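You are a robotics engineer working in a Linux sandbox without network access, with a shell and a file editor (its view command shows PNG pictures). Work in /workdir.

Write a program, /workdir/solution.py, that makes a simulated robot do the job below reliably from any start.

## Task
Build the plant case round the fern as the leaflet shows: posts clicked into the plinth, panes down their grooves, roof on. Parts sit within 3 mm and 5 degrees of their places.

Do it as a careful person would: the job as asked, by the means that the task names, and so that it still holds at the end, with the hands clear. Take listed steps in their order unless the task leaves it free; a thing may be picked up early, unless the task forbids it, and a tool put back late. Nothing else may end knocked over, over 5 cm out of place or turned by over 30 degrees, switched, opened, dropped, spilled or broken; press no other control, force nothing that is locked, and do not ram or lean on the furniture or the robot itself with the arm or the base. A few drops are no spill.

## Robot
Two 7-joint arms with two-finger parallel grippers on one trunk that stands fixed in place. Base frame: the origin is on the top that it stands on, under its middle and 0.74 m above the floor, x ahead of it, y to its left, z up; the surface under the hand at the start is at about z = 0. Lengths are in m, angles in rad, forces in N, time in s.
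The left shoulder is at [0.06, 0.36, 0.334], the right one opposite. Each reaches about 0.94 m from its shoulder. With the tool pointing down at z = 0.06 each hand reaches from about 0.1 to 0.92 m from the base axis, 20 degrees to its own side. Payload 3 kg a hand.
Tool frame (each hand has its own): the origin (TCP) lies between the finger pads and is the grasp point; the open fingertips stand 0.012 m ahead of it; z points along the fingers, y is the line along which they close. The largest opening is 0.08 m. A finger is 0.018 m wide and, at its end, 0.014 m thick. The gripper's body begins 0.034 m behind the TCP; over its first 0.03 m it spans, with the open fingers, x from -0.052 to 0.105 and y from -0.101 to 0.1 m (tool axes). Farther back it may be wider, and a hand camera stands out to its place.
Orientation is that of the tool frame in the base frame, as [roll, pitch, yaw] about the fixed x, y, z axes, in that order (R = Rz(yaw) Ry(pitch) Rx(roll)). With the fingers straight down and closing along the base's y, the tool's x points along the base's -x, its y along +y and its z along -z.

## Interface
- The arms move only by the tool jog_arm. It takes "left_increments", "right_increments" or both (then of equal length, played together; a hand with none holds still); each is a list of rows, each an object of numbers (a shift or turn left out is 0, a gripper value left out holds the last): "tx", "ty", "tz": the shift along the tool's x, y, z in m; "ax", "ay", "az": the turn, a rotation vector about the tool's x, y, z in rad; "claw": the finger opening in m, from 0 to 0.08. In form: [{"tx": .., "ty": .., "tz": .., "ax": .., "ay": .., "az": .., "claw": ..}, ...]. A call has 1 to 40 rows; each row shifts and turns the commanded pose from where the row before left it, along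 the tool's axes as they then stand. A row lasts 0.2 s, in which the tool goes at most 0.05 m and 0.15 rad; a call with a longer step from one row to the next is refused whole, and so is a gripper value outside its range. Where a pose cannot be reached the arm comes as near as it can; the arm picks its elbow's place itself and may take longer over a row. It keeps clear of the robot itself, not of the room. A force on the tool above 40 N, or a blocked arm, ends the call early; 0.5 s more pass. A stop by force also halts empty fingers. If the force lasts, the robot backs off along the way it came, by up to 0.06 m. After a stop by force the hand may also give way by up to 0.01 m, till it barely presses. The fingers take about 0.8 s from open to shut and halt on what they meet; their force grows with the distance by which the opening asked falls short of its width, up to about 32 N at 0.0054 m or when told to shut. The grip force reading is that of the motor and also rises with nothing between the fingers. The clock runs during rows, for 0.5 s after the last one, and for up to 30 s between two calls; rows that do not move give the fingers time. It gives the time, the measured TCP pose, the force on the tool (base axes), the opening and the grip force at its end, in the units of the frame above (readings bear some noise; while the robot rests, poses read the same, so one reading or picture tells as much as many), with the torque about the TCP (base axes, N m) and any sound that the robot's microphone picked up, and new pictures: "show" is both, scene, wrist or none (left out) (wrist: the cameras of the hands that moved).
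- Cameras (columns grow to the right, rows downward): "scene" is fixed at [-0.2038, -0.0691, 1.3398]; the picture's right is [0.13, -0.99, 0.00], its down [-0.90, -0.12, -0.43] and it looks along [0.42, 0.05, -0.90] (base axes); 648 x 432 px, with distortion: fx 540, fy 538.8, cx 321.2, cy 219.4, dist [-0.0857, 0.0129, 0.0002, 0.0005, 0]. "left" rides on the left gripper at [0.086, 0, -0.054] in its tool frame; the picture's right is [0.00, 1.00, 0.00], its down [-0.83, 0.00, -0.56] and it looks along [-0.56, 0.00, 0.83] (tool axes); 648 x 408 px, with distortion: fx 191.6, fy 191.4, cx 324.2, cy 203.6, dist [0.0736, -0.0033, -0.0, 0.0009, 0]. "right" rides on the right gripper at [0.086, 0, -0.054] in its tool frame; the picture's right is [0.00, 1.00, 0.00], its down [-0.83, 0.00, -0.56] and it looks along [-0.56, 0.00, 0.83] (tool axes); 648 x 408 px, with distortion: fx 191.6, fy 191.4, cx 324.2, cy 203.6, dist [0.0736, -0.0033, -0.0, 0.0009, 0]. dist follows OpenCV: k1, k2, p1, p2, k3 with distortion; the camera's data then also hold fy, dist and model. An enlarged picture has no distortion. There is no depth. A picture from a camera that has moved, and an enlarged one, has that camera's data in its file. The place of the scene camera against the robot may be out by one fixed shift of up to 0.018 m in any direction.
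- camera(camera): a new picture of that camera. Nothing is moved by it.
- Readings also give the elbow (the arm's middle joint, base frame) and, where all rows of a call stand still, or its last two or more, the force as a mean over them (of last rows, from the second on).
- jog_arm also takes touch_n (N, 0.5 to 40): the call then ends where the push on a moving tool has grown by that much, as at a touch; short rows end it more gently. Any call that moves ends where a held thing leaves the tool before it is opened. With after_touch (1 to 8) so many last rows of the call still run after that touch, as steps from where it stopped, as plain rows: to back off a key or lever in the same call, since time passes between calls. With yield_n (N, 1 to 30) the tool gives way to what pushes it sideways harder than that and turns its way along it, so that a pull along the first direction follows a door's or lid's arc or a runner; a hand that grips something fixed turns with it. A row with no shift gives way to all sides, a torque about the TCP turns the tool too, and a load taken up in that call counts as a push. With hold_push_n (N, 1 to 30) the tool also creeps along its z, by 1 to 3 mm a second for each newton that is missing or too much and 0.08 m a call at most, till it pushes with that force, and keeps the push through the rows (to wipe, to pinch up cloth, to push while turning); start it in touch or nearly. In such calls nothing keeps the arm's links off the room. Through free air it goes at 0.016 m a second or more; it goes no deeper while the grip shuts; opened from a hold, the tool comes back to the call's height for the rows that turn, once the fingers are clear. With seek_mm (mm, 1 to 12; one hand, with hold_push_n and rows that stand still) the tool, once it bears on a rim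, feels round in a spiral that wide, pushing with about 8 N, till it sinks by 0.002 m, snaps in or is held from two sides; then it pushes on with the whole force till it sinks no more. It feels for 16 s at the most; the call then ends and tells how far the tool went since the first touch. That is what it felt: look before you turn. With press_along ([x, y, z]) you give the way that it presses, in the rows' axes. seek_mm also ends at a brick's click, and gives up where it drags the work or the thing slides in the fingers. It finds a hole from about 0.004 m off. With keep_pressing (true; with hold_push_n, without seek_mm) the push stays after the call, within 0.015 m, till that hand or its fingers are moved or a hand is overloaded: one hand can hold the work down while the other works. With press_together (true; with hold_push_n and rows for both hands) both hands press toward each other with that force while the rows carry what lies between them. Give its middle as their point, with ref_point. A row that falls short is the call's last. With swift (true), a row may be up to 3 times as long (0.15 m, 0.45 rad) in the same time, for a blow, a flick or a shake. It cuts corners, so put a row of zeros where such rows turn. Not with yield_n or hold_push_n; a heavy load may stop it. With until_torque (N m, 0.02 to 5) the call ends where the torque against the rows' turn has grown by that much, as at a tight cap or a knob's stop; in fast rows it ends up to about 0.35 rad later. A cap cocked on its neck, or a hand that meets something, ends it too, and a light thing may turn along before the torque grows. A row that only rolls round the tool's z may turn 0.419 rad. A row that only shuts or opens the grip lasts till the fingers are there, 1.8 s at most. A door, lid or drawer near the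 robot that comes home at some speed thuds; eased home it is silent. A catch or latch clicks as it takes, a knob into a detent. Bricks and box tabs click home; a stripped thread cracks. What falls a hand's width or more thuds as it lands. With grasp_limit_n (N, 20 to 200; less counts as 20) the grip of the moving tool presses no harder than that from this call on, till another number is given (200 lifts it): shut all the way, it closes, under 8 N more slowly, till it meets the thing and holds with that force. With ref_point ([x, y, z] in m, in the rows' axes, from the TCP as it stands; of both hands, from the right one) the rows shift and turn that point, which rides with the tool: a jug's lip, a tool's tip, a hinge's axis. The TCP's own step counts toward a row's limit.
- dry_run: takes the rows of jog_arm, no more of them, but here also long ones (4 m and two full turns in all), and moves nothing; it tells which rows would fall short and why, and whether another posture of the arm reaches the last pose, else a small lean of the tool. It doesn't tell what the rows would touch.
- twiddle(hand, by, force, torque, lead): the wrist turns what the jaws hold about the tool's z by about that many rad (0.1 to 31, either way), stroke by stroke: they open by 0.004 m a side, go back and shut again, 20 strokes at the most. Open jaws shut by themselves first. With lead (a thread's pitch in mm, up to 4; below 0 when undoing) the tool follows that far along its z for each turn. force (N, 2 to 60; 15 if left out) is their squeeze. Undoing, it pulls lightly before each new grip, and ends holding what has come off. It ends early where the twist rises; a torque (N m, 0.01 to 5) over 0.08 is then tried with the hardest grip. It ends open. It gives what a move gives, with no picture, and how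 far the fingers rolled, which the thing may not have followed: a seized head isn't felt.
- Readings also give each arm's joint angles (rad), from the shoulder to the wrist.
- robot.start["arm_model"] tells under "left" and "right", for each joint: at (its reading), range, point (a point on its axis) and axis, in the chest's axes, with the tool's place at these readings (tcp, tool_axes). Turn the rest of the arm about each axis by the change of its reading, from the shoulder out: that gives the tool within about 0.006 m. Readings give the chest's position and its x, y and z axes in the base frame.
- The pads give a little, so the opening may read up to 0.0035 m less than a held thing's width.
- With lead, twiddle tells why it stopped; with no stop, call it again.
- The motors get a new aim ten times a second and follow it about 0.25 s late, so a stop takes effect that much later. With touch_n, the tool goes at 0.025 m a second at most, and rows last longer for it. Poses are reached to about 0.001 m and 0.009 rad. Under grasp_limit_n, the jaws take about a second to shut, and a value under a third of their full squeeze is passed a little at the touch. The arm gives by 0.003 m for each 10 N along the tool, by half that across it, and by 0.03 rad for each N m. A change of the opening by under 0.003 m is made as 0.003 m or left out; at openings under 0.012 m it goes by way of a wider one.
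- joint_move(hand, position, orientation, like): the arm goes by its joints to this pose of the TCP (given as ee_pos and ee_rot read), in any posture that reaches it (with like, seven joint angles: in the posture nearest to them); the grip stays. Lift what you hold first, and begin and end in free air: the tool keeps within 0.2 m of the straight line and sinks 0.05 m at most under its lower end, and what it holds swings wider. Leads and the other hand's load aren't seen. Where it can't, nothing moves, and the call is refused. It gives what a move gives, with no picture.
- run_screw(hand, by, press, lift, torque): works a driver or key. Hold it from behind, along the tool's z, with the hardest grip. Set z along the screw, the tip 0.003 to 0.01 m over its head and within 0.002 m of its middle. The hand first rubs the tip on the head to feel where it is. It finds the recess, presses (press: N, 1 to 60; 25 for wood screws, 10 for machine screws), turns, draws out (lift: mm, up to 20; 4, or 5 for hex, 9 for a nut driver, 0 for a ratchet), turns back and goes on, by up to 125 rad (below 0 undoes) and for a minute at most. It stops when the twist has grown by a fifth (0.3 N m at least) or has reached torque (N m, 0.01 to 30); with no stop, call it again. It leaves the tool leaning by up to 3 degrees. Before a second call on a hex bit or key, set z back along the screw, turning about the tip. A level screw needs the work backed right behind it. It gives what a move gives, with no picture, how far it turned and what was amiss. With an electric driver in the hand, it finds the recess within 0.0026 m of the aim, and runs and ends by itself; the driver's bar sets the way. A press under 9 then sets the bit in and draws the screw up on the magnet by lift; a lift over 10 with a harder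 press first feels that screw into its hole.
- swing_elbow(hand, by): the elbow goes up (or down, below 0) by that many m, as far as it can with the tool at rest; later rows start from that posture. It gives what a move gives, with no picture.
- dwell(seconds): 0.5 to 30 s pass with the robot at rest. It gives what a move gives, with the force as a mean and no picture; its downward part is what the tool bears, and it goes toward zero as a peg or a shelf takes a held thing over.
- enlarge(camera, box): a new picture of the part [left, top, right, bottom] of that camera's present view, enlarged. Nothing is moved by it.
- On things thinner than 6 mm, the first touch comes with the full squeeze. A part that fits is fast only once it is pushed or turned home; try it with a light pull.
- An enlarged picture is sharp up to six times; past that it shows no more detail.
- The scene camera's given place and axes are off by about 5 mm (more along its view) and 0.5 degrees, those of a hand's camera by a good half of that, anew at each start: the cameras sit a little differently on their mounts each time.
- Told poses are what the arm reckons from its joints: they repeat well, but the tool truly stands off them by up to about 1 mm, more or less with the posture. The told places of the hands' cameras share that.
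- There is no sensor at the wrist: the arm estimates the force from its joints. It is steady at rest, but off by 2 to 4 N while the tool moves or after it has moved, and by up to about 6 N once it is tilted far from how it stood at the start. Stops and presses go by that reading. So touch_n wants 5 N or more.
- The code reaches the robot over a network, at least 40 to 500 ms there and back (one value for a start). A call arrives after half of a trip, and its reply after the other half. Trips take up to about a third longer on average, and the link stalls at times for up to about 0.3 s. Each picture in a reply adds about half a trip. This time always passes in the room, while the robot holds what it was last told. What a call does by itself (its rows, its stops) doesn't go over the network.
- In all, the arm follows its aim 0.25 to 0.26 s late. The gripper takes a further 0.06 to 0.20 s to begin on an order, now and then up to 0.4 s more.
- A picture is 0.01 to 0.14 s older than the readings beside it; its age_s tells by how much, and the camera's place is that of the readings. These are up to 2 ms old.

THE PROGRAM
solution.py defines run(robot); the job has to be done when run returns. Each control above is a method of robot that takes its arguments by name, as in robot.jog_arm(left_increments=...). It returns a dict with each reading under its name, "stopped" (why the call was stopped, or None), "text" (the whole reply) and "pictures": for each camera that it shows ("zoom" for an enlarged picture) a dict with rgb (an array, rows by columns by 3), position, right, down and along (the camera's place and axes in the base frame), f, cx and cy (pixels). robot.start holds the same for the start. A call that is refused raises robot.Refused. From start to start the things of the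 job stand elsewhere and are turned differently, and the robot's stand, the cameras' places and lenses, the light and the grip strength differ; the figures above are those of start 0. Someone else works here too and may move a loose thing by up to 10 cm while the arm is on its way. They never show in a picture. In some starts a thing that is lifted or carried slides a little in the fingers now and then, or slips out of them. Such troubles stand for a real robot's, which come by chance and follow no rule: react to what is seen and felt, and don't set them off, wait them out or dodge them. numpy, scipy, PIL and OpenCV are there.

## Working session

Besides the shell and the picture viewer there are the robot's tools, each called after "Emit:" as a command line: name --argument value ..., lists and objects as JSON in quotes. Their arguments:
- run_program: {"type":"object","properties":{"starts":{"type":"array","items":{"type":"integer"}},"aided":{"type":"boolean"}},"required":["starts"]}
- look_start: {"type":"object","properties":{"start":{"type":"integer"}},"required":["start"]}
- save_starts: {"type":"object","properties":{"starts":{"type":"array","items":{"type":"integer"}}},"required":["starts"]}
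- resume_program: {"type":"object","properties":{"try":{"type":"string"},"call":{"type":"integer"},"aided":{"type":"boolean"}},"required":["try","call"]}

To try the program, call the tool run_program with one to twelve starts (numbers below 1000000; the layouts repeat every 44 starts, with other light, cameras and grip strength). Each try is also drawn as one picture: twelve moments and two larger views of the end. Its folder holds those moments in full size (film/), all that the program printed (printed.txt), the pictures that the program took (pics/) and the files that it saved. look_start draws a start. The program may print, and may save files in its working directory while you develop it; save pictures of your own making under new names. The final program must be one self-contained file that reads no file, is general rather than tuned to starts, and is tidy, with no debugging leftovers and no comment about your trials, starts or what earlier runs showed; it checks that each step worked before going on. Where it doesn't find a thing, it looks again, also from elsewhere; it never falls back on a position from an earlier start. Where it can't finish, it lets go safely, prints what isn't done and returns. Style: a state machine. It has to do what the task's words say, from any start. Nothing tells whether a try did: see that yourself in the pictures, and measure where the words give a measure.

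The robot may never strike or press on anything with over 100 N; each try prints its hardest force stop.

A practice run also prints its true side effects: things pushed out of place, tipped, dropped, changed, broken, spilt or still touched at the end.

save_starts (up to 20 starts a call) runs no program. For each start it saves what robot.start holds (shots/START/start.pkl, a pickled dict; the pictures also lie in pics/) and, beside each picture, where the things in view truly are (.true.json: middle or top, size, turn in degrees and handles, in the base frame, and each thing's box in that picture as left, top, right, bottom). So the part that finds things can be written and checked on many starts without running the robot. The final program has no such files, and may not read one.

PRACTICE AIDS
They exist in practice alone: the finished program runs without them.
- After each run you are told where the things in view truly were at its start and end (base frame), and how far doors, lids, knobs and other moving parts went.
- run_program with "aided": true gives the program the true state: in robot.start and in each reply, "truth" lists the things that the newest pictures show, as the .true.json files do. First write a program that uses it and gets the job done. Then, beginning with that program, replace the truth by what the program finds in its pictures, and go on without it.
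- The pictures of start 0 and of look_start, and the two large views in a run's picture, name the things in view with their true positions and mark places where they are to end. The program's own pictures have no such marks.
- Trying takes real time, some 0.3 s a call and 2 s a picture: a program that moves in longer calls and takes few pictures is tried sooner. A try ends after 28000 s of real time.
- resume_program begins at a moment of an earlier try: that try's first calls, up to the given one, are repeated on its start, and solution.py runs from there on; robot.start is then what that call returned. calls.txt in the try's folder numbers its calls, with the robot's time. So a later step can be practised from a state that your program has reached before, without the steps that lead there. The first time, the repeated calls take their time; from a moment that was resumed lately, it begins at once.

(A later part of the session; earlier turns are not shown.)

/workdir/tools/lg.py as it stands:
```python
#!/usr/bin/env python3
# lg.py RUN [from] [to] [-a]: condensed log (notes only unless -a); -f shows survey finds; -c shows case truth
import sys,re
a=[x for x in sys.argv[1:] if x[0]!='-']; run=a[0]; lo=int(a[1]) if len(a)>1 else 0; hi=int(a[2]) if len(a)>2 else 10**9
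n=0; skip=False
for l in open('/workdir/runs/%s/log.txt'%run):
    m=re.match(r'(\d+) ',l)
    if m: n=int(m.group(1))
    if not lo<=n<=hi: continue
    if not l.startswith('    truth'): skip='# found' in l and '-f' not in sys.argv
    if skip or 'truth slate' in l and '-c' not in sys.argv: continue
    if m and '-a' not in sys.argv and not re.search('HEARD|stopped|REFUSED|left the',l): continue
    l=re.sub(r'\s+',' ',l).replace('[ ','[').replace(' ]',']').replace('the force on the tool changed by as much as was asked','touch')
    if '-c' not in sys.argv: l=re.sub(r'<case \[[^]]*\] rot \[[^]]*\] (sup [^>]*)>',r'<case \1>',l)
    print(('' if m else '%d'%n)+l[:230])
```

```bash
cd /workdir && cat dev/m3_parts.py dev/m0_head.py
```

```text
# ---------------------------------------------------------------- the parts

@dataclass(eq=False)
class Grip:
    pose: np.ndarray    # of the tool, in the part's frame
    width: float        # of what the fingers hold
    cost: float = 0.0
    squeeze: float = 200
    skew: float = 0.0   # the hand comes turned by this much, and the closing fingers turn the part
    play: tuple = None  # if it is not the usual one for the part

    @property
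    def open_pose(self):
        return self.pose @ upright((0, 0, 0), self.skew * DEG)


@dataclass(eq=False)
class Kind:
    """A kind of part. Its frame has the origin under its middle and z along its height."""
    name: str
    shape: Shape
    tiers: list         # boxes that cover it, the widest first: half length, half width, height
    period: int         # degrees about z after which it is the same again
    marks: np.ndarray
    rests: list         # the ways in which it may stand
    least_merit: float  # of its colours' score times its edges' support, seen from afar
    grips: list
    opening: float      # of the fingers round it
    seats: list         # in the plinth's frame
    depth: float        # how far it sinks into a seat
    rise: float         # how far over a seat it is brought at first
    vantage: tuple = (0.0, 0.006)       # how far back from a seat's mouth, and how far over it, both are seen well
    play: tuple = (2, 0.4, 2, 0.7, 3, 0.7)      # doubt of how it sits in the fingers: mm and degrees, in the tool's axes
    slips: list = ()            # the swings (degrees) and slides between the pads that the hand's camera can tell apart
    falls: list = ()            # the ways in which it may lie after a fall
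    spare_grips: list = ()      # grips with which it can only be laid aside

    @property
    def size(self):
        return np.max(self.tiers, 0)

    @property
    def corners(self):
        x, y, z = self.size
        return np.array(list(product((-x, x), (-y, y), (0, z))))

    @property
    def balls(self):
        """Middles of balls of BALL radius that fill it."""
        halves = np.maximum(self.size * [1, 1, 0.5] - 0.01, 0)
        spans = [np.linspace(-half, half, 1 + int(np.ceil(half / 0.014))) for half in halves]
        return np.array(list(product(*spans))) + UP * self.size[2] / 2


BALL = 0.016
LYING = turn(EY * 90 * DEG)
FERN = Kind(
    "fern", fern_shape(), [(0.0275, 0.0275, 0.051), (0.0245, 0.0245, 0.101)], 15, FERN_MARKS,
    rests=[frame(UP * 0.004), frame(UP * PLINTH_TOP)] + turned(frame(UP * 0.028, LYING), 360, 15), least_merit=0.09,
    grips=[Grip(hand_down(UP * 0.042, 0, tilt * DEG), 0.0542, cost, 20) for tilt, cost in ((65, 0.0), (61, 1.5), (72, 2.0))]
    + [Grip(hand_down(UP * height, 0, tilt * DEG), 0.049, 12, 20)
       for height, tilt in ((0.076, 0), (0.081, 22), (0.083, 42))],
    opening=0.074, seats=[frame(UP * PLINTH_TOP)], depth=0.0076, rise=0.05, play=(0.03, 0.01, 0.03, 0.01, 0.05, 0.01),
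    spare_grips=[Grip(hand_down(UP * height, 0, tilt * DEG) @ upright(-EZ * back, roll), width, cost)
                 for height, tilt, back, width, cost in ((0.042, 100, 0, 0.0542, 0), (0.02, 100, 0, 0.0495, 1),
                                                         (0.02, 128, 0, 0.0495, 1), (0.042, 90, 0.007, 0.0542, 3))
                 for roll in (0, np.pi)])


def lying_grip(height, tilt, cost, skew=0.0, spare=0.002):
    """A grip on a lying post that keeps the fingertips off the bench."""
    back = 0.012 * abs(np.sin(tilt * DEG)) + 0.009 * abs(np.cos(tilt * DEG)) - 0.009 + spare
    pose = hand_down([np.sign(tilt) * back, 0, height], 0, tilt * DEG)
    return Grip(pose, 0.018, cost, skew=skew, play=(0.25, 0.6, 0.25, 0.8, 0.1, 0.8))


FLAT_GRIP = lying_grip(0.126, -45, 8)
POST = Kind(
    "post", post_shape(), [(0.009, 0.009, POST_HEIGHT)], 90, POST_MARKS, rests=[frame(UP * 0.01)], least_merit=0.2,
    grips=[Grip(hand_down(UP * height, 0, tilt * DEG), 0.018, cost) for height, tilt, cost in (
        (0.122, 0, 0.5), (0.122, 20, 0), (0.124, 40, 0.5), (0.135, 25, 3), (0.135, 45, 3.5), (0.124, -25, 4))]
    + [FLAT_GRIP, lying_grip(0.11, -52, 9)],
    opening=0.04, seats=[frame([*SOCKET * corner, PLINTH_TOP - PEG_HEIGHT]) for corner in CORNERS], depth=PEG_HEIGHT, rise=0.17,
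    play=(0.25, 0.6, 0.25, 0.8, 1.3, 0.8),
    falls=[rest for height in (0.012, 0.025) for rest in turned(frame([-0.08, 0, height], LYING), 180, 4)],
    spare_grips=[lying_grip(height, tilt, 30 * abs(height - 0.08) + abs(skew) / 8 + 300 * spare, skew, spare)
                 for spare, skew, height, tilt in product((0.002, 0.008), (0, -28, 28), (0.08, 0.125, 0.028), (-90, 90))])
LONG_PANE, SHORT_PANE = (Kind(
    name, pane_shape(half), [(half, 0.004, PANE_HEIGHT)], 180, pane_marks(half),
    rests=turned(frame(UP * BOARD), 180, 5), least_merit=0.15,
    grips=[Grip(hand_down([0.0545 - half, 0, 0.107]), 0.004)],      # under the rail, where the camera sees the pane's end
    opening=0.024, seats=[upright((side * x, side * y, PLINTH_TOP), yaw) for side in (1, -1)],
    depth=POST_HEIGHT - PEG_HEIGHT, rise=0.18, vantage=(0.009, 0.015), slips=[(swing, 0) for swing in range(-32, 33, 8)])
    for name, half, x, y, yaw in (("long pane", 0.0745, 0, SOCKET[1], 0), ("short pane", 0.0545, SOCKET[0], 0, 90 * DEG)))
ROOF = Kind(
    "roof", roof_shape(), [(0.094 - 0.0125 * k, 0.074 - 0.014 * k, 0.018 + 0.008 * k) for k in range(5)] + [(0.012, 0.012, 0.076)],
    180, ROOF_MARKS,
    rests=turned(frame(UP * BOARD), 180, 4), least_merit=0.15,
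    grips=[Grip(hand_down(UP * 0.065, yaw * DEG), 0.022, cost)      # the camera best sees past its long side
           for yaw, cost in ((90, 0), (50, 6), (130, 6), (0, 8))],
    opening=0.05, seats=[frame(UP * POST_HEIGHT)], depth=0.007, rise=0.052, vantage=(0.035, 0.015),
    slips=[(0, 0), (-7, 0), (7, 0), (0, 0.006), (0, 0.012)], falls=turned(frame(UP * 0.154), 180, 4))
PANES = (LONG_PANE, SHORT_PANE)
RACKS = {POST: ((0.03, 0.03), 0.027), **dict.fromkeys(PANES, ((0.042, 0.015), 0.037))}      # half sizes, height
BOARD_HALF = (0.16, 0.15)
BOARD_BEYOND = {(POST,): 0.105, PANES: -0.0365}     # how far a board's middle lies beyond the middle of the row on it
KINDS = [FERN, POST, LONG_PANE, SHORT_PANE, ROOF]       # in the leaflet's order


def room_taken(kind, pose, margin=0.0):
    """Upright blocks that cover a part."""
    level = upright(pose[:3, 3] * [1, 1, 0], np.arctan2(*pose[1::-1, np.argmin(np.abs(pose[2, ::2])) * 2]))
    blocks = []
    for x, y, z in kind.tiers:
        corners = carry(inverse(level) @ pose, list(product((-x, x), (-y, y), (0, z))))
        low, high = corners.min(0), corners.max(0)
        blocks.append(block(level @ frame((low + high) / 2), (high - low)[:2] / 2, high[2], radius=margin))
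    return blocks


def board_under(row, beyond):
    """The board that carries a row of parts, as a block without top or bottom."""
    middles = np.array([part.middle for part in row])
    along = np.linalg.svd(middles - middles.mean(0))[2][0]
    yaw = wrap(np.arctan2(along[1], along[0]), 90 * DEG)
    return block(upright(middles.mean(0), yaw) @ frame(EX * beyond), BOARD_HALF, 1, -1)


def doubt(across, up, lean, spin):
    return np.array([across, across, up, lean * DEG, lean * DEG, spin * DEG])


def nearest_turn(kind, pose, like):
    """Of the poses in which the part looks as it does at this one, the one that is nearest to another."""
    twist = yaw_of(inverse(pose) @ like)
    return pose @ upright((0, 0, 0), twist if kind is FERN else twist - wrap(twist, kind.period * DEG))


def standoff(tool):
    """From where the hand comes to a grip, and where it goes from it: from the side if it lies that flat."""
    return tool @ frame(-EZ * 0.06) if lean_of(tool) < 125 * DEG else shifted(tool, UP * 0.07)


@dataclass
class Way:
    """How the hand gets to a part at a pose, and away with it; or back the other way."""
    cost: float
    index: int = 0              # which of the poses it serves
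    pose: np.ndarray = None     # of the part, turned as the grip needs it
    posture: np.ndarray = None  # where the way begins


LIFT = 0.05     # a part is drawn up this far from where it was taken


def hand_fits(tool, opening, blocks):
    """Whether the hand has room at a pose, with its fingers closing about level and not pointing up."""
    balls = hand_balls(opening)
    free = block_distance(carry(tool, balls[:, :3]), blocks) - balls[:, 3]
    return tool[2, 2] < 0.1 and abs(tool[2, 1]) < 0.55 and free.min() > -0.002


def best_way(arm, kind, grip, poses, blocks, rise=None, extra=None, **how):
    """The cheapest way for an arm to take a part from one of the poses or, from a rise above it, to put it there."""
    options = [(k, pose @ upright((0, 0, 0), yaw * DEG)) for k, pose in enumerate(poses) for yaw in range(0, 360, kind.period)]
    options = [(k, pose) for k, pose in options if hand_fits(pose @ grip, kind.opening, blocks)]
    if not options:
        return Way(np.inf)
    ways = [[shifted(pose @ grip, UP * (rise or LIFT)), pose @ grip, standoff(pose @ grip)] for _, pose in options]
    costs, postures = arm.postures([way[::-1] for way in ways] if rise else ways, blocks, kind.opening, NO_LOAD, **how)
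    costs += [10 * abs(way[1][2, 1]) + (extra[k] if extra else 0) for way, (k, _) in zip(ways, options)]
    best = np.argmin(costs)
    return Way(costs[best], *options[best], postures[best])


class Part(Body):
    def __init__(self, kind, pose):
        super().__init__(kind.shape, pose)
        self.kind, self.seat, self.origin = kind, None, pose
        self.flat = False       # it lies with its whole length on a level surface
        self.taken = None       # its pose in the hand, by the grip and by what was felt since
        self.play = None        # the doubt of that

    @property
    def middle(self):
        return carry(self.pose, UP * self.kind.size[2] / 2)

    @property
    def lies(self):
        return lean_of(self.pose) > 30 * DEG

    @property
    def surroundings(self):
        return carry(self.pose, self.kind.corners * [1.2, 1.2, 1 + 0.3 * self.lies] - UP * 0.015 * self.lies)

    def has_room_for(self, grip, blocks):
        return any(hand_fits(self.pose @ upright((0, 0, 0), yaw * DEG) @ grip.open_pose, self.kind.opening, blocks)
                   for yaw in range(0, 360, self.kind.period))

    def square_up(self):
        """A lying post has two faces upright, and one that lies flat is level."""
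        axis = unit(self.pose[:3, 2] * [1, 1, not self.flat])
        side = unit(np.cross(UP, axis))
        pose = frame(self.middle - axis * POST_HEIGHT / 2, np.c_[np.cross(side, axis), side, axis])
        self.pose = nearest_turn(POST, pose, self.pose)

    def guesses(self):
        """The poses in which it would look much the same from afar."""
        if self.kind is not POST or self.lies:
            return [self.pose]
        return [self.pose @ upright((0, 0, 0), twist * DEG) for twist in (0, -30, 30)]

    def locate(self, views, guesses, others=(), scales=(1, 0.4)):
        """Fits the loose part to the views, from the best of the guesses."""
        kind = self.kind
        if self.lies:
            spread = doubt(0.004, 0.002, 0.3, 5) if self.flat else doubt(0.004, 0.004, 6, 5)
        elif kind in (FERN, ROOF):
            spread = doubt(0.004, 0.004, 1.5, 0 if kind is FERN else 5)
        else:
            spread = doubt(0.004, 0.0015, 0.7, 10 if kind is POST else 5)
        bodies = [Body(kind.shape, guess) for guess in guesses]
        for body, scale in product(bodies, scales):
            body.doubt = scale * spread
            FIT(Fit(views, [body], others).run())
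        best = max(bodies, key=lambda body: body.support)
        self.pose, self.support = nearest_turn(kind, best.pose, self.pose), best.support
        if kind is POST and self.lies:
            ends = [self.pose, self.pose @ frame(UP * (POST_HEIGHT + PEG_HEIGHT), turn(EY * np.pi))]
            self.pose = max(ends, key=lambda pose: self.peg_evidence(views, pose))

    def peg_evidence(self, views, pose):
        """Only its peg tells one end of a post from the other."""
        peg = Body(peg_shape(), pose, doubt(0.0003, 0.0003, 0.3, 0.3))
        peg.shape.edges = peg.shape.edges[peg.shape.edges[..., 2].min(1) < 0.001]
        Fit(views, [peg], [Body(self.shape, pose)]).run()
        return peg.seen * (peg.support - 0.2)

    def locate_in_hand(self, view):
        """Fits the held part to a view. Between the pads it may have slid down or swung, but no more than that."""
        if not self.kind.slips:
            self.pose = self.taken
            return
        change = self.pose @ inverse(self.taken)
        guesses = [frame(change[:3, 3] * [1, 0, 1], turn(EY * turn_of(change[:3, :3])[1])) @ self.taken]
        guesses += [frame(rotation=turn(EY * swing * DEG)) @ self.taken @ frame(-UP * slide) for swing, slide in self.kind.slips]
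        bodies = [Body(self.shape, guess, self.play, held=True) for guess in guesses]
        for body in bodies:
            Fit([view], [body]).run()
        bodies[0].support += 0.02
        self.pose = max(bodies, key=lambda body: body.support).pose
"""Builds the plant case round the fern: fern, four posts, long panes, short panes, roof."""
from collections import Counter
from contextlib import suppress
from dataclasses import dataclass
from functools import lru_cache
from itertools import islice, product

import cv2
import numpy as np
from scipy.sparse.csgraph import dijkstra
from scipy.spatial.transform import Rotation

UP = np.array([0.0, 0.0, 1.0])
EX, EY, EZ = np.eye(3)
DEG = np.pi / 180


class Trouble(Exception):
    """A step did not work; the state machine looks again and tries anew."""


class NoWay(Trouble):
    """An arm has no free way to a posture; it has touched nothing."""


# ---------------------------------------------------------------- frames

def turn(vector):
    return Rotation.from_rotvec(vector).as_matrix()


def turn_of(matrix):
    return Rotation.from_matrix(matrix).as_rotvec()


def frame(position=(0, 0, 0), rotation=np.eye(3)):
    out = np.eye(4)
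    out[:3, :3], out[:3, 3] = rotation, position
    return out


def upright(position, yaw=0.0):
    return frame(position, turn(UP * yaw))


def shifted(pose, by):
    return frame(pose[:3, 3] + by, pose[:3, :3])


def carry(pose, points):
    return np.asarray(points) @ pose[:3, :3].T + pose[:3, 3]


def inverse(pose):
    return frame(-pose[:3, :3].T @ pose[:3, 3], pose[:3, :3].T)


def between(a, b, share):
    spin = turn_of(b[:3, :3] @ a[:3, :3].T)
    return frame(a[:3, 3] + share * (b[:3, 3] - a[:3, 3]), turn(spin * share) @ a[:3, :3])


def gap(a, b):
    """Distance and angle between two poses."""
    return np.linalg.norm(a[:3, 3] - b[:3, 3]), np.linalg.norm(turn_of(a[:3, :3] @ b[:3, :3].T))


def yaw_of(pose):
    return np.arctan2(pose[1, 0], pose[0, 0])


def lean_of(pose):
    return np.arccos(np.clip(pose[2, 2], -1, 1))


def unit(vector):
    return vector / np.linalg.norm(vector, axis=-1, keepdims=True)


def wrap(angle, period=2 * np.pi):
    return (angle + period / 2) % period - period / 2


def hand_down(position, yaw=0.0, tilt=0.0):
    """Fingers down, closing along y turned by yaw; a tilt lifts the camera's side."""
    return frame(position, turn(UP * yaw) @ np.diag([-1.0, 1.0, -1.0]) @ turn(EY * tilt))
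```

```bash
cd /workdir && cat dev/m1_motion.py dev/rec.py
```

```text
# ---------------------------------------------------------------- kinematics and planning

SIDE_LIMIT = 0.68       # the arms keep within this of the middle, on either side
JOINT_MARGIN = np.array([0.06, 0.06, 0.06, 0.03, 0.06, 0.06, 0.06])
HOME = np.array([0.0, -0.5, 0.0, 2.3, 0.0, 1.3, 0.0])
PARKED = np.array([0.0, -0.7, 0.0, 1.7, 0.0, 1.5, 0.0])
NO_LOAD = np.zeros((0, 4))
BOARD = 0.009
MOST_SLIDE = 0.028      # a held part may hang lower than it was taken by this much


def block(pose, half, top, bottom=0.0, radius=0.0):
    """An upright obstacle: a rectangle, rounded by a radius, between two heights."""
    return [pose[0, 3], pose[1, 3], yaw_of(pose), half[0], half[1], radius, bottom, top]


CAMERA_MAST = [block(frame(), (0.09, 0.035), 0.13, radius=0.02),
               block(frame([-0.06, 0, 0]), (0.04, 0.015), 0.4, radius=0.02),
               block(frame([-0.13, 0, 0]), (0.06, 0.015), 1.0, radius=0.02),
               block(frame(), (0.2, 0.15), 1.4, 1.0)]
ROUND_MAST = block(frame(), (0.09, 0.035), 0.3, radius=0.08)       # the robot may refuse to go so near
BEHIND = block(frame([-0.45, 0, 0]), (0.3, 1.0), 0.36)      # no camera sees there, so no hand goes there


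def block_distance(points, blocks):
    """Distance of points (..., 3) from the nearest of the blocks."""
    x, y, yaw, half_x, half_y, radius, bottom, top = np.array(blocks).T
    dx, dy, z = points[..., :1] - x, points[..., 1:2] - y, points[..., 2:]
    along = np.abs(dx * np.cos(yaw) + dy * np.sin(yaw)) - half_x
    across = np.abs(dy * np.cos(yaw) - dx * np.sin(yaw)) - half_y
    side = np.hypot(np.maximum(along, 0), np.maximum(across, 0)) - radius
    height = np.maximum(z - top, bottom - z)
    inside = np.minimum(np.maximum(side + np.minimum(np.maximum(along, across), 0), height), 0)
    return (np.hypot(np.maximum(side, 0), np.maximum(height, 0)) + inside).min(-1)


def hand_balls(opening):
    """Balls (x, y, z, radius) in the tool frame that cover the gripper; the first four are the fingers."""
    balls = [(0, side * (opening / 2 + out), z, radius) for out, z, radius in ((0.006, 0.003, 0.01), (0.015, -0.02, 0.014))
             for side in (-1, 1)]
    balls += [(0, y, z, 0.025) for y in np.linspace(-0.08, 0.08, 7) for z in (-0.056, -0.09, -0.125)]
    balls += [(x, y, -0.042, 0.009) for x in (-0.012, 0.012) for y in np.linspace(-0.094, 0.094, 11)]
    balls += [(0.086, 0, -0.06, 0.022), (0.05, 0, -0.08, 0.014), (-0.037, 0, -0.072, 0.025), (0, 0, -0.145, 0.048)]
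    return np.array(balls)


HAND_OUTLINE = np.array([(0, -0.08, -0.09, 0.065), (0, 0, -0.09, 0.065), (0, 0.08, -0.09, 0.065), (0.086, 0, -0.06, 0.062)])


class Chain:
    """Kinematics of one arm, for many postures at once."""

    def __init__(self, start, hand):
        model = start["arm_model"][hand]
        chest = frame(start["chest position"], np.array(start["chest axes"]).T)
        self.zero = np.array(model["at"])
        self.low, self.high = np.array(model["range"]).T + [JOINT_MARGIN, -JOINT_MARGIN]
        self.points = carry(chest, model["point"])
        self.axes = unit(np.array(model["axis"]) @ chest[:3, :3].T)
        self.tool = frame(carry(chest, model["tcp"]), turn(turn_of(chest[:3, :3] @ np.array(model["tool_axes"]).T)))
        self.skew = np.array([np.cross(np.eye(3), axis) for axis in self.axes])
        shoulder, _, upper, elbow, wrist, _, flange = self.points
        forearm = self.axes[4] * np.sign(self.axes[4] @ (wrist - elbow))
        balls = [(2, shoulder + share * (upper - shoulder), 0.065) for share in (0.55, 0.8)]
        balls += [(2, elbow + side * 0.05 * self.axes[3], 0.07) for side in (-1, 1)]
        balls += [(4, wrist - back * forearm, 0.065) for back in (0.36, 0.28, 0.2)]
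        balls += [(4, wrist - back * forearm + side * 0.06 * self.axes[5], 0.055)
                  for back in (0.12, 0.0) for side in (-1, 1)]
        balls += [(5, wrist, 0.06)] + [(5, flange - back * self.tool[:3, 2], 0.045) for back in (0.02, 0.08, 0.135)]
        self.ball_link, self.ball_at, self.ball_radius = (np.array(column) for column in zip(*balls))
        self.column = block(frame(shoulder), (0, 0), shoulder[2] + 0.07, radius=0.101)

    def links(self, q):
        """How each link is turned and shifted against the model's own posture."""
        rot, shift = np.eye(3)[None], np.zeros((1, 3))
        rots, shifts = [], []
        for k, skew in enumerate(self.skew):
            angle = (q[:, k] - self.zero[k])[:, None, None]
            joint = np.eye(3) + np.sin(angle) * skew + (1 - np.cos(angle)) * (skew @ skew)
            shift = shift + (rot @ (self.points[k] - joint @ self.points[k])[..., None])[..., 0]
            rot = rot @ joint
            rots.append(rot)
            shifts.append(shift)
        return np.stack(rots, 1), np.stack(shifts, 1)

    def forward(self, q):
        """Tool poses and Jacobians."""
        rots, shifts = self.links(q)
        poses = np.tile(np.eye(4), (len(q), 1, 1))
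        poses[:, :3, :3] = rots[:, 6] @ self.tool[:3, :3]
        poses[:, :3, 3] = rots[:, 6] @ self.tool[:3, 3] + shifts[:, 6]
        axes = (rots @ self.axes[..., None])[..., 0]
        levers = poses[:, None, :3, 3] - (rots @ self.points[..., None])[..., 0] - shifts
        return poses, np.concatenate([np.cross(axes, levers), axes], 2).transpose(0, 2, 1)

    def pose(self, q):
        return self.forward(q[None])[0][0]

    def solve(self, q, goals, rounds, bounded=True):
        """Least joint motion from q to the goals: the postures, and which of them got there."""
        q = q.copy()
        for _ in range(rounds + 1):
            poses, jacobian = self.forward(q)
            error = np.hstack([goals[..., :3, 3] - poses[:, :3, 3],
                               turn_of(goals[..., :3, :3] @ poses[:, :3, :3].transpose(0, 2, 1))])
            step = self.least_step(jacobian, error)
            if bounded:
                free = ~(((q <= self.low) & (step < 0)) | ((q >= self.high) & (step > 0)))
                step = self.least_step(jacobian * free[:, None], error)
            q += step / np.maximum(1, np.abs(step).max(1, keepdims=True) / 0.5)
            if bounded:
                q = np.clip(q, self.low, self.high)
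        return q, np.linalg.norm(error, axis=1) < 1e-3

    @staticmethod
    def least_step(jacobian, error):
        transposed = jacobian.transpose(0, 2, 1)
        return (transposed @ np.linalg.solve(jacobian @ transposed + 1e-4 * np.eye(6), error[..., None]))[..., 0]

    def balls(self, q, on_tool):
        """Middles (postures, balls, 3) and radii of the arm's balls, then of those on the tool."""
        link = np.r_[self.ball_link, np.full(len(on_tool), 6)]
        at = np.vstack([self.ball_at, carry(self.tool, on_tool[:, :3])])
        rots, shifts = self.links(q)
        return (rots[:, link] @ at[..., None])[..., 0] + shifts[:, link], np.r_[self.ball_radius, on_tool[:, 3]]

    def untwisted(self, q):
        """The shoulder holds the upper arm in the same place in two ways: takes the one that is twisted less."""
        mirrored = q * [1, -1, 1, 1, 1, 1, 1]
        mirrored[:, [0, 2]] = wrap(q[:, [0, 2]] + np.pi)
        return np.where(np.abs(q[:, [0, 2]]).sum(1, keepdims=True) > np.pi, np.clip(mirrored, self.low, self.high), q)

    def slack(self, q):
        return np.minimum(q - self.low, self.high - q)


class Arm:
    """One arm: its readings, its planned ways through the room, and its grip."""

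    def __init__(self, job, hand):
        self.job, self.hand = job, hand
        self.chain = Chain(job.reply, hand)
        self.aim = self.pose            # the commanded pose
        self.mount = np.eye(4)          # how the camera truly sits, against its told place
        self.load = NO_LOAD
        self.random = np.random.default_rng(0)

    @property
    def pose(self):
        reply = self.job.reply
        return frame(reply[self.hand + "_ee_pos"], Rotation.from_euler("xyz", reply[self.hand + "_ee_rot"]).as_matrix())

    @property
    def ahead(self):
        """The level direction toward the hand's camera."""
        return unit(self.pose[:3, 0] * [1, 1, 0])

    @property
    def posture(self):
        return np.array(self.job.reply[self.hand + "_joint angles"])

    @property
    def opening(self):
        return self.job.reply[self.hand + "_opening"]

    def clearance(self, q, blocks, opening=None, load=None, their_posture=None):
        """For each posture, the least free space round the arm, the hand and what it holds."""
        other, links = self.job.other(self), len(self.chain.ball_link)
        tool = np.vstack([hand_balls(self.opening if opening is None else opening), self.load if load is None else load])
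        at, radius = self.chain.balls(q, tool)
        floor = np.full(len(radius), BOARD)
        floor[links:links + 4] = -0.003
        free = np.minimum(block_distance(at, blocks + [other.chain.column]), at[..., 2] - floor)
        free = np.minimum(free, SIDE_LIMIT - np.abs(at[..., 1] - 0.04))
        free[:, 7:] = np.minimum(free[:, 7:], block_distance(at[:, 7:], [self.chain.column]))
        free -= radius
        free[:, :links] -= 0.01
        their_posture = other.posture if their_posture is None else their_posture
        their_at, their_radius = other.chain.balls(their_posture[None], np.vstack([HAND_OUTLINE, other.load[::7]]))
        coarse = np.r_[np.arange(links), links + np.array([0, 5, 14, 23, 47]), len(radius) - 1]
        apart = np.linalg.norm(at[:, coarse, None] - their_at, axis=-1) - radius[coarse, None] - their_radius
        folded = np.linalg.norm(at[:, coarse[11:], None] - at[:, None, :2], axis=-1) - radius[coarse[11:], None] - radius[:2]
        return np.minimum(free.min(1), np.minimum(apart.min((1, 2)) - 0.03, folded.min((1, 2))))

    def room_along(self, poses, blocks, load=None):
        """The least free space round the arm while the tool moves straight through these poses."""
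        postures = [self.posture]
        for a, b in zip([self.pose] + poses, poses):
            for share in (0.25, 0.5, 0.75, 1.0):
                q, good = self.chain.solve(postures[-1][None], between(a, b, share)[None], 5, bounded=False)
                if not good[0] or self.chain.slack(q).min() < -0.025:
                    return -1.0
                postures.append(q[0])
        return self.clearance(np.array(postures[1:]), blocks, load=load).min()

    def postures(self, ways, blocks, opening=None, load=None, near=None, tries=24, room=0.002):
        """For each way (tool poses joined by straight moves): the cost and the best posture at its last pose."""
        count = len(ways)
        seeds = HOME + self.random.normal(size=(count, tries, 7)) * [0.6, 0.4, 0.8, 0.3, 1.0, 0.4, 1.5]
        near = self.posture if near is None else near
        seeds[:, 0] = near
        owner = np.repeat(np.arange(count), tries)
        starts = np.array([way[0] for way in ways])[owner]
        q = self.chain.solve(np.clip(seeds.reshape(-1, 7), self.chain.low, self.chain.high), starts, 26)[0]
        q, good = self.chain.solve(self.chain.untwisted(q), starts, 3)
        q, owner = q[good], owner[good]
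        strain, free = np.zeros(len(q)), np.ones(len(q))
        stages = [(0, 0.0)] + [(leg, share) for leg in range(1, len(ways[0])) for share in (0.25, 0.5, 0.75, 1.0)]
        for leg, share in stages:
            if not len(q):
                break
            if leg:
                goals = np.array([between(way[leg - 1], way[leg], share) for way in ways])
                q, good = self.chain.solve(q, goals[owner], 3, bounded=False)
                free[~good] = -1
            slack = self.chain.slack(q)
            strain = np.maximum(strain, (np.maximum(0, 1 - slack / [0.4, 0.3, 0.4, 0.15, 0.4, 0.3, 0.4]) ** 2).sum(1))
            free = np.minimum(free, self.clearance(q, blocks, opening, load, PARKED))
            keep = (free > room) & (slack.min(1) > -0.005)
            q, owner, strain, free = q[keep], owner[keep], strain[keep], free[keep]
        cost = (1.5 * strain + 3 * np.maximum(0, 1 - free / 0.025) ** 2 + 0.15 * np.linalg.norm(q - near, axis=1)
                + 0.3 * np.linalg.norm((q - HOME)[:, [0, 2, 4]], axis=1))
        costs, best = np.full(count, np.inf), np.zeros((count, 7))
        for k in np.argsort(-cost):
            costs[owner[k]], best[owner[k]] = cost[k], q[k]
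        return costs, best

    def choose(self, ways, blocks, extra=0.0, **how):
        """The cheapest of the ways: its index and the posture at its last pose."""
        for tries in (24, 96):
            costs, best = self.postures(ways, blocks, tries=tries, **how)
            k = int(np.argmin(costs + extra))
            if np.isfinite(costs[k]):
                return k, best[k]
        raise Trouble("the %s arm has no free posture for this" % self.hand)

    def vias(self, ends, count, blocks, room):
        """Free postures to go by: some above either end, the others round the line between them."""
        near = np.repeat(ends, count // 4, 0)
        raised = self.chain.forward(near)[0]
        rise = self.random.uniform(0.02, 0.25, (len(near), 1))
        raised[:, :3, 3] += rise * (UP + self.random.normal(size=(len(near), 3)) * [0.35, 0.35, 0])
        spread = self.random.uniform(0.1, 0.7, (count, 1))
        vias = ends[0] + self.random.uniform(0.1, 0.9, (count, 1)) * (ends[1] - ends[0])
        vias += (self.random.normal(size=vias.shape) + [0, -0.7, 0, -0.7, 0, 0.3, 0]) * spread
        vias = np.clip(np.vstack([self.chain.solve(near, raised, 8)[0], vias]), self.chain.low, self.chain.high)
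        return vias[self.clearance(vias, blocks) > 0.75 * room]

    def route(self, goal, blocks):
        """Postures to go through, straight in the joints, that keep the arm and its load clear."""
        nodes = np.array([self.posture, goal])
        for count, room in ((0, 0.02), (90, 0.02), (240, 0.02), (240, 0.01)):
            nodes = np.vstack([nodes, self.vias(nodes[:2], count, blocks, room)]) if count else nodes
            needs = np.minimum(self.clearance(nodes, blocks) - 0.003, room)

            @lru_cache(None)
            def free(a, b):
                share = np.linspace(0, 1, int(np.abs(nodes[b] - nodes[a]).max() / 0.04) + 6)
                need = np.minimum(room, np.minimum(needs[a] + 5 * room * share, needs[b] + 5 * room * (1 - share)))
                return all((self.clearance(nodes[a] + share[some, None] * (nodes[b] - nodes[a]), blocks) > need[some]).all()
                           for some in (slice(2, None, 5), slice(None)))

            lengths = np.linalg.norm(nodes[:, None] - nodes, axis=2) + 0.3
            for _ in range(1 + 3 * count):
                onward, path = dijkstra(lengths, indices=1, return_predecessors=True)[1], [0]
                while path[-1] != 1:
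                    path.append(onward[path[-1]])
                blocked = [leg for leg in zip(path, path[1:]) if not free(*leg)]
                if not blocked:
                    return nodes[path[1:]]
                for a, b in blocked:
                    lengths[a, b] = lengths[b, a] = 1e3
        raise NoWay("the %s arm has no free way" % self.hand)

    def travel(self, goal, blocks):
        """Goes to a posture along a checked route, in pieces in which the tool keeps near a straight line."""
        for end in self.route(goal, blocks):
            start = self.posture
            pieces = 1
            while not self.nearly_straight(start, end, pieces):
                pieces += 1
            for k in range(1, pieces + 1):
                self.swing(start + (end - start) * k / pieces)

    def swing(self, q):
        """One joint move. A refused one is made in halves, and a short one in rows."""
        start, pose = self.posture, self.chain.pose(q)
        try:
            stopped = self.job.call("joint_move", hand=self.hand, position=pose[:3, 3].tolist(), like=q.tolist(),
                                    orientation=Rotation.from_matrix(pose[:3, :3]).as_euler("xyz").tolist())["stopped"]
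            self.aim = pose
        except self.job.robot.Refused:
            if np.abs(q - start).max() < 0.35:
                stopped = not self.move(pose)
            else:
                self.swing((start + q) / 2)
                if np.abs(q - self.posture).max() < 0.9 * np.abs(q - start).max():
                    return self.swing(q)
                stopped = True
        if stopped or gap(self.pose, pose)[0] > 0.01:
            self.aim = self.pose
            raise (Trouble if self.job.reply["stopped"] else NoWay)("the %s arm was stopped on its way" % self.hand)

    def nearly_straight(self, start, end, pieces):
        share = np.linspace(0, 1, 2 * pieces + 1)[:, None]
        path = self.chain.forward(start + share * (end - start))[0][:, :3, 3]
        bulge = path[1::2] - (path[:-1:2] + path[2::2]) / 2
        return np.linalg.norm(bulge, axis=1).max() < 0.12 and bulge[:, 2].min() > -0.03

    def jog(self, rows, **how):
        return self.job.call("jog_arm", **{self.hand + "_increments": rows}, **how)

    def move(self, goal, step=0.03, **how):
        """Moves the tool straight to a pose; tells whether it got there."""
        start = self.aim
        distance, angle = gap(start, goal)
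        count = int(min(40, max(1, np.ceil(distance / step), np.ceil(angle / 0.12))))
        rows = []
        for k in range(count):
            change = inverse(between(start, goal, k / count)) @ between(start, goal, (k + 1) / count)
            values = np.r_[change[:3, 3], turn_of(change[:3, :3])].round(6)
            rows.append(dict(zip(("tx", "ty", "tz", "ax", "ay", "az"), values.tolist())))
        self.aim = goal
        stopped = self.jog(rows, **how)["stopped"]
        if stopped:
            line = goal[:3, 3] - start[:3, 3]
            self.aim = between(start, goal, (self.pose - start)[:3, 3] @ line / max(line @ line, 1e-8))
        distance, angle = gap(self.pose, self.aim)
        if distance > 0.006 or angle > 0.05:
            self.aim = self.pose
            return False
        return not stopped

    def lift(self, height, step=0.02, **how):
        return self.move(shifted(self.aim, UP * height), step, **how)

    def steer(self, held, target):
        """Brings a pose that rides with the tool to above a target, and slowly down; tells whether it met nothing."""
        above = target[:3, 3] + UP * np.clip((self.pose @ held - target)[2, 3], 0, MOST_SLIDE)
        spin = target[:3, :3] @ (self.pose @ held)[:3, :3].T
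        if np.linalg.norm(turn_of(spin)) < 0.007:       # the joints stick, so tiny turns are left out
            spin = np.eye(3)
        return (self.move(frame(above, spin @ (self.aim @ held)[:3, :3]) @ inverse(held), 0.02, touch_n=12)
                and self.move(frame(target[:3, 3] - self.pose[:3, :3] @ held[:3, 3], self.aim[:3, :3]), 0.003, touch_n=10))

    def settle(self, held, target):
        """The arm stands a little off its aim: shifts the aim till the readings show the pose over the target."""
        for _ in range(3):
            miss = (target - self.pose @ held)[:3, 3] * [1, 1, 0]
            if np.linalg.norm(miss) > 0.0003:
                self.move(shifted(self.aim, np.clip(miss, -0.002, 0.002)))

    def grip(self, opening, squeeze=200):
        self.jog([{"claw": float(opening)}], grasp_limit_n=squeeze)
        return self.opening

# ---- development only: records pictures and calls
import pickle, time, sys, warnings; warnings.simplefilter('ignore')
np.set_printoptions(precision=4,suppress=True,linewidth=200)
LOG=open('log.txt','w'); REC=[None]
def _pp(p): return '%s rot %s'%(np.round(p[:3,3]*1000,1),np.round(Rotation.from_matrix(p[:3,:3]).as_euler('xyz',degrees=True),2))
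def _s(x):
    if isinstance(x,Body): return '<%s %s%s sup %.2f/%.0f>'%(x.kind.name if hasattr(x,'kind') else 'case','held ' if x.held else '',_pp(x.pose),x.support,x.seen)
    if isinstance(x,np.ndarray) and x.shape==(4,4): return _pp(x)
    if isinstance(x,(float,np.floating)): return '%.4f'%x
    return str(x)
NAMES={'fern':'potted button fern','post':'corner post','roof':'hipped roof','long pane':'long pane','short pane':'short pane','case':'slate plinth'}
def TRACE(*a):
    print('  #',*[_s(x) for x in a],file=LOG,flush=True)
    r=REC[0]
    for x in a:
        if isinstance(x,Body) and r.last.get('truth'):
            k=getattr(x,'kind',None); P=r.job.arm.pose@x.pose if x.held else x.pose; c=carry(P,[0,0,k.size[2]/2 if k else .015])
            T=[t for t in r.last['truth'] if t['name']==NAMES[k.name if k else 'case']]
            if T:
                t=min(T,key=lambda t:np.linalg.norm(t['centre']-c))
                print('    truth',t['name'],t['centre'],'yaw',t['yaw'],'tilt',t['tilt'],'mine-true',np.round((c-t['centre'])*1000,1),'yaw %.1f tilt %.1f'%(yaw_of(P)/DEG,lean_of(P)/DEG),file=LOG,flush=True)
def FIT(f):
    r=REC[0]
    pickle.dump([(t.view.n,t.pixels,(lambda w,s:s*np.exp(-(w/t.sigma)**2/4))(*t.match(np.zeros(len(f.state)),3))) for t in f.last],open('f%03d.pkl'%r.n,'wb'))
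    return f
_vi=View.__init__
def _vi2(s,*a): _vi(s,*a); s.n=REC[0].n
View.__init__=_vi2
class Recorder:
    def __init__(s,robot):
        s.robot=robot; s.start=robot.start; s.Refused=robot.Refused; s.last=dict(robot.start); s.n=0; s.job=None; REC[0]=s; s.seen={}
    def __getattr__(s,name):
        def call(**kw):
            f=sys._getframe(1); names=[]
            while f: names.append(f.f_code.co_name); f=f.f_back
            label=names[names.index('run')-1]
            s.n+=1
            try: r=getattr(s.robot,name)(**kw)
            except s.Refused as e: print(s.n,label,name,'REFUSED',e,{k:np.round(v,2) for k,v in kw.items() if k in('position','like')},'from',np.round(s.last[kw['hand']+'_joint angles'],2) if 'hand' in kw else '',file=LOG,flush=True); s.n-=1; raise
            s.last={**s.last,**r}
            for cam,pic in (r.get('pictures') or {}).items():
                p=dict(pic); p['rgb']=cv2.imencode('.png',pic['rgb'][:,:,::-1])[1]; hand=kw.get('camera',cam); j=s.job
                state=dict(plinth=j.plinth and j.plinth.pose,part=j.part and (j.part.kind.name,j.part.pose,j.part.held),built=[(b.kind.name,b.seat) for b in j.built],loose=[(b.kind.name,b.pose) for b in j.loose])
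                pickle.dump(dict(pic=p,hand=hand,label=label,state=state,mount=next((a.mount for a in j.arms if a.hand==hand),np.eye(4)),rep={k:v for k,v in s.last.items() if k not in('pictures','arm_model','text')}),open('v%03d.pkl'%s.n,'wb'))
            h=kw.get('hand') or ('left' if 'left_increments' in kw else 'right' if 'right_increments' in kw else None)
            how={k:v for k,v in kw.items() if k in('touch_n','box','camera')}
            if h:
                A=[a for a in s.job.arms if a.hand==h][0]; E=(np.array(r[h+'_ee_pos'])-(kw['position'] if 'position' in kw else A.aim[:3,3]))*1000
                how['e']=' '.join('%.1f'%e for e in E)
            if h: print(s.n,label,name[:3],h,'t',r['t'],r[h+'_ee_pos'],r[h+'_ee_rot'],'F',r[h+'_contact_force'],'o',r[h+'_opening'],how or '',(r['stopped'] or '').split(';')[0][:130],'HEARD '+r['heard'] if r.get('heard') else '',file=LOG,flush=True)
            else: print(s.n,label,name,how,'HEARD '+r['heard'] if r.get('heard') else '',file=LOG,flush=True)
            return r
        return call
_print=print
def print(*a,**k):
    _print(*a,**k)
    if 'file' not in k: _print('!!',*a,file=LOG,flush=True)
RESUME=None; FIRST='approach'; DROP=None; UNTIL=None
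_sw=Arm.swing
def swing(a,q):
    j=a.job; D=j.__dict__.get('drop')
    if D and j.holds() and j.part.kind.name==D['kind'] and sum(b.kind is j.part.kind for b in j.built)==D['nth'] and not D.get('done'):
        D['done']=True
        p0=a.pose; _sw(a,a.posture+(q-a.posture)*D['frac']); v=a.pose[:3,:3].T@unit(a.pose[:3,3]-p0[:3,3])*0.012
        c=min(.08,j.grip.width+.016); a.jog([dict(tx=v[0],ty=v[1],tz=v[2],claw=c) for c in (c,c,c,c)]); a.aim=a.pose; a.grip(0.0)
        raise Trouble('dropped by the test')
    _sw(a,q)
Arm.swing=swing
def snapshot(j):
    ix=lambda L,x:[k for k,y in enumerate(L) if y is x][0]
    pickle.dump(dict(start=j.robot.start,plinth=j.plinth.pose,room=j.room,corner=j.corner,racks=j.racks,boards=j.boards,loose=[(ix(KINDS,p.kind),p.pose) for p in j.loose],built=[(ix(KINDS,p.kind),ix(p.kind.seats,p.seat),p.pose) for p in j.built],
        arms=[(a.mount,a.aim) for a in j.arms],n=j.robot.n,arm=j.arm and ix(j.arms,j.arm),last={k:v for k,v in j.robot.last.items() if k!='pictures'}) | dict(start=None),open('s%03d.pkl'%j.robot.n,'wb'))
_ap=Job.approach
def approach(j):
    snapshot(j)
    if UNTIL and len(j.built)>=(UNTIL if UNTIL>0 else j.until) and not any(p.lies for p in j.loose) and not any(map(j.missing,KINDS)): print('enough'); return None
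    return _ap(j)
Job.approach=approach
def run(robot):
    r=Recorder(robot)
    if RESUME:
        S=pickle.load(open('/workdir/runs/%s/s%03d.pkl'%RESUME,'rb')); r.start=pickle.load(open('/workdir/runs/%s/start.pkl'%RESUME[0],'rb')); r.last={**S['last'],**r.last}; r.n=S['n']
    pickle.dump(r.start,open('start.pkl','wb'))
    j=Job(r); r.job=j
    if DROP:
        g=np.random.default_rng(int(abs(sum(r.start['left_ee_pos']))*1e4)+int(r.start['pictures']['scene']['rgb'].sum())%1000); K=[k for k in KINDS if k.name==DROP][0]
        j.drop=dict(kind=DROP,nth=int(g.integers(min(2,len(K.seats)))),frac=g.uniform(.2,.7)); j.until=sum(len(k.seats) for k in KINDS[:KINDS.index(K)])+j.drop['nth']+1; print(j.drop)
    if RESUME:
        j.reply={**j.reply,**r.last}; j.plinth=Body(plinth_shape(),S['plinth']); j.leaflet=S['room'][:6]; j.corner=S.get('corner') or corner_blocks(*np.median([p[:2,3] for k,p in pickle.load(open('/workdir/runs/%s/s031.pkl'%RESUME[0],'rb'))['loose'] if KINDS[k] in PANES],0)); j.racks=S.get('racks') or [block(p,*RACKS[KINDS[k]]) for k,p in pickle.load(open('/workdir/runs/%s/s031.pkl'%RESUME[0],'rb'))['loose'] if KINDS[k] in RACKS]; j.loose=[Part(KINDS[k],p) for k,p in S['loose']]; j.calibrated=list(j.arms)
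        j.boards=S.get('boards') or [board_under([Part(KINDS[k],p) for k,p in pickle.load(open('/workdir/runs/%s/s031.pkl'%RESUME[0],'rb'))['loose'] if KINDS[k] in kinds],beyond) for kinds,beyond in BOARD_BEYOND.items()]
        for k,s,p in S['built']: b=Part(KINDS[k],p); b.seat=KINDS[k].seats[s]; j.built.append(b)
        for a,(m,aim) in zip(j.arms,S['arms']): a.mount,a.aim=m,aim
        j.arm=None if S['arm'] is None else j.arms[S['arm']]; j.begin=getattr(j,FIRST)
    j.run(); import resource; print('t',r.last['t'],'calls',r.n,'cpu %.0f'%time.process_time(),'MB',resource.getrusage(0).ru_maxrss//1024)
```

```bash
cd /workdir && python3 tools/lg.py 032_start39 298 330 -a | cut -c1-260
```

```text
298 check enlarge {'camera': 'left', 'box': [151, 94, 491, 307]} 
298 # check <case sup 0.59/169> <long pane [205.8 -29.4 23.6] rot [0.33 0.01 -76.88] sup 0.58/31> [-0.2 0.6 0.6] rot [0.43 0.05 0.11] 
298 truth long pane [0.205, -0.03, 0.088] yaw -77.0 tilt 0 mine-true [0.4 0.5 1.1] yaw -76.9 tilt 0.3 
298 # plan short pane left 3.1635 [0. 0. 107.] rot [180. 0. 180.] 
299 approach jog left t 471.8 [0.2015, -0.0112, 0.1994] [3.14, 0.004, 1.798] F [-0.8, -2.2, -0.4] o 0.024 {'e': '0.6 -1.0 -0.1'} 
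300 approach joi left t 474.3 [0.4582, -0.1951, 0.4205] [3.007, 0.301, 1.815] F [0.1, -0.5, -1.0] o 0.024 {'e': '0.5 -0.0 0.1'} 
301 approach joi left t 476.0 [0.2718, -0.3251, 0.1858] [3.126, -0.005, 1.581] F [1.5, 1.6, -1.4] o 0.024 {'e': '-0.4 0.1 -0.2'} 
302 sight jog left t 478.7 [0.3218, -0.3241, 0.2067] [3.128, -0.004, 1.583] F [-0.1, -1.5, -0.3] o 0.024 {'touch_n': 12, 'e': '-0.1 0.7 -0.0'} 
303 sight enlarge {'camera': 'left', 'box': [107, 82, 407, 271]} 
304 sight jog left t 479.9 [0.2725, -0.3258, 0.1859] [3.126, -0.004, 1.583] F [1.0, -1.7, 1.8] o 0.024 {'e': '0.3 -0.6 -0.1'} 
305 sight enlarge {'camera': 'left', 'box': [155, 83, 483, 289]} 
305 # sight <short pane [274.9 -324. 10.] rot [1.39 0. -90.12] sup 0.63/0> 
305 truth short pane [0.273, -0.325, 0.075] yaw -90.0 tilt 1 mine-true [0.3 1. 0.5] yaw -90.1 tilt 1.4 
306 sight jog left t 481.1 [0.2725, -0.3243, 0.1868] [3.119, 0.002, 1.573] F [0.2, -1.8, 0.7] o 0.024 {'touch_n': 10, 'e': '0.2 -0.3 -0.2'} 
307 take jog left t 484.5 [0.2721, -0.3238, 0.1171] [3.119, 0.002, 1.573] F [-0.6, -2.2, 0.2] o 0.024 {'touch_n': 8, 'e': '-0.2 0.2 0.1'} 
308 take jog left t 485.5 [0.2724, -0.3237, 0.1173] [3.119, 0.002, 1.565] F [0.0, -2.7, -0.1] o 0.0041 {'e': '0.1 0.3 0.3'} 
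309 take jog left t 487.1 [0.2719, -0.3231, 0.1677] [3.119, 0.002, 1.564] F [0.3, -2.4, -1.5] o 0.0041 {'e': '-0.4 0.9 0.7'} 
310 carry_over joi left t 490.8 [0.2464, -0.1693, 0.3845] [-2.772, -0.278, 2.641] F [0.8, -2.6, -1.3] o 0.0041 {'e': '-0.3 -0.0 0.0'} 
311 carry_over joi left t 492.6 [0.2823, -0.0935, 0.3096] [-3.14, -0.003, -2.916] F [-0.5, -2.3, 0.3] o 0.0041 {'e': '0.4 0.6 -0.3'} 
312 carry_over enlarge {'camera': 'left', 'box': [100, 62, 648, 406]} 
312 # both <case sup 0.40/57> <short pane held [1.4 -0.9 106.9] rot [179.86 -0. 178.07] sup 0.37/21> 
312 truth short pane [0.321, -0.084, 0.257] yaw 13.0 tilt 11 mine-true [-40. -10.6 11.2] yaw 14.9 tilt 0.3 
313 line_up jog left t 494.6 [0.2923, -0.0907, 0.3074] [3.14, -0.002, -2.946] F [-1.2, -2.1, -0.2] o 0.0041 {'touch_n': 12, 'e': '-0.0 0.7 -0.3'} 
314 line_up jog left t 497.2 [0.2925, -0.0913, 0.2797] [3.14, 0.0, -2.946] F [-0.3, -0.1, 1.2] o 0.0041 {'touch_n': 10, 'e': '-0.2 -0.1 -0.0'} 
315 line_up camera {'camera': 'left'} 
316 line_up enlarge {'camera': 'left', 'box': [259, 67, 381, 145]} 
316 # both <case sup 0.53/110> <short pane held [1.6 -0.2 106.8] rot [-179.77 -0.31 178.14] sup 0.24/32> 
316 truth short pane [0.332, -0.083, 0.227] yaw 11.0 tilt 11 mine-true [-40.6 -8.9 11.4] yaw 13.1 tilt 0.4 
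317 enter jog left t 499.6 [0.2828, -0.0933, 0.2806] [-3.135, 0.012, -2.944] F [1.7, -0.9, 2.9] o 0.0041 {'touch_n': 12, 'e': '-0.1 0.1 0.9'} 
318 enter jog left t 501.2 [0.2818, -0.0943, 0.2746] [-3.135, 0.01, -2.944] F [-2.0, -0.4, -0.2] o 0.0041 {'touch_n': 10, 'e': '-0.5 -1.1 6.3'} stopped in row 4 (left hand): touch 
319 back_out jog left t 503.6 [0.2824, -0.0931, 0.2824] [-3.135, 0.01, -2.944] F [-1.4, -1.3, -1.9] o 0.0041 {'touch_n': 6, 'e': '-0.2 0.2 -0.2'} 
320 back_out jog left t 506.0 [0.2823, -0.0931, 0.2866] [-3.135, 0.01, -2.944] F [-1.1, -1.4, -1.8] o 0.0041 {'touch_n': 6, 'e': '-0.3 0.2 0.0'} 
321 line_up jog left t 506.9 [0.2913, -0.0922, 0.2867] [-3.14, 0.005, -2.945] F [-2.3, -2.0, -0.8] o 0.0041 {'touch_n': 12, 'e': '-0.4 -0.6 0.1'} 
322 line_up jog left t 508.1 [0.2912, -0.0916, 0.2785] [3.142, 0.005, -2.945] F [-1.8, -0.9, -0.2] o 0.0041 {'touch_n': 10, 'e': '-0.8 0.2 -0.8'} 
323 line_up camera {'camera': 'left'} 
324 line_up enlarge {'camera': 'left', 'box': [265, 68, 373, 136]} 
324 # both <case sup 0.53/109> <short pane held [5.2 -0.8 107.2] rot [179.9 -1.77 177.84] sup 0.23/32> 
324 truth short pane [0.335, -0.083, 0.23] yaw 11.0 tilt 6 mine-true [-46.6 -9.8 6.7] yaw 13.4 tilt 1.5 
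325 line_up jog left t 510.3 [0.2914, -0.0908, 0.2798] [-3.14, 0.029, -2.955] F [-1.6, -0.6, -0.9] o 0.0041 {'touch_n': 12, 'e': '-1.4 0.1 -0.3'} 
326 line_up jog left t 511.1 [0.293, -0.0907, 0.2795] [-3.14, 0.028, -2.953] F [-1.5, -0.6, -0.7] o 0.0041 {'touch_n': 10, 'e': '-0.2 0.1 -0.5'} 
327 line_up camera {'camera': 'left'} 
328 line_up enlarge {'camera': 'left', 'box': [257, 61, 380, 138]} 
328 # both <case sup 0.54/110> <short pane held [6.3 -1. 106.9] rot [179.93 -1.7 177.85] sup 0.25/32> 
328 truth short pane [0.338, -0.082, 0.232] yaw 11.0 tilt 5 mine-true [-48. -10.2 6.] yaw 13.0 tilt 0.2 
329 enter jog left t 513.5 [0.2842, -0.0929, 0.2792] [-3.14, 0.03, -2.953] F [0.6, 0.0, -1.6] o 0.0041 {'touch_n': 12, 'e': '-0.7 -0.2 -0.3'} 
330 enter jog left t 514.8 [0.2842, -0.0933, 0.2717] [-3.14, 0.038, -2.955] F [-2.4, 0.2, 7.3] o 0.0041 {'touch_n': 10, 'e': '-1.0 -0.7 2.9'} 
```

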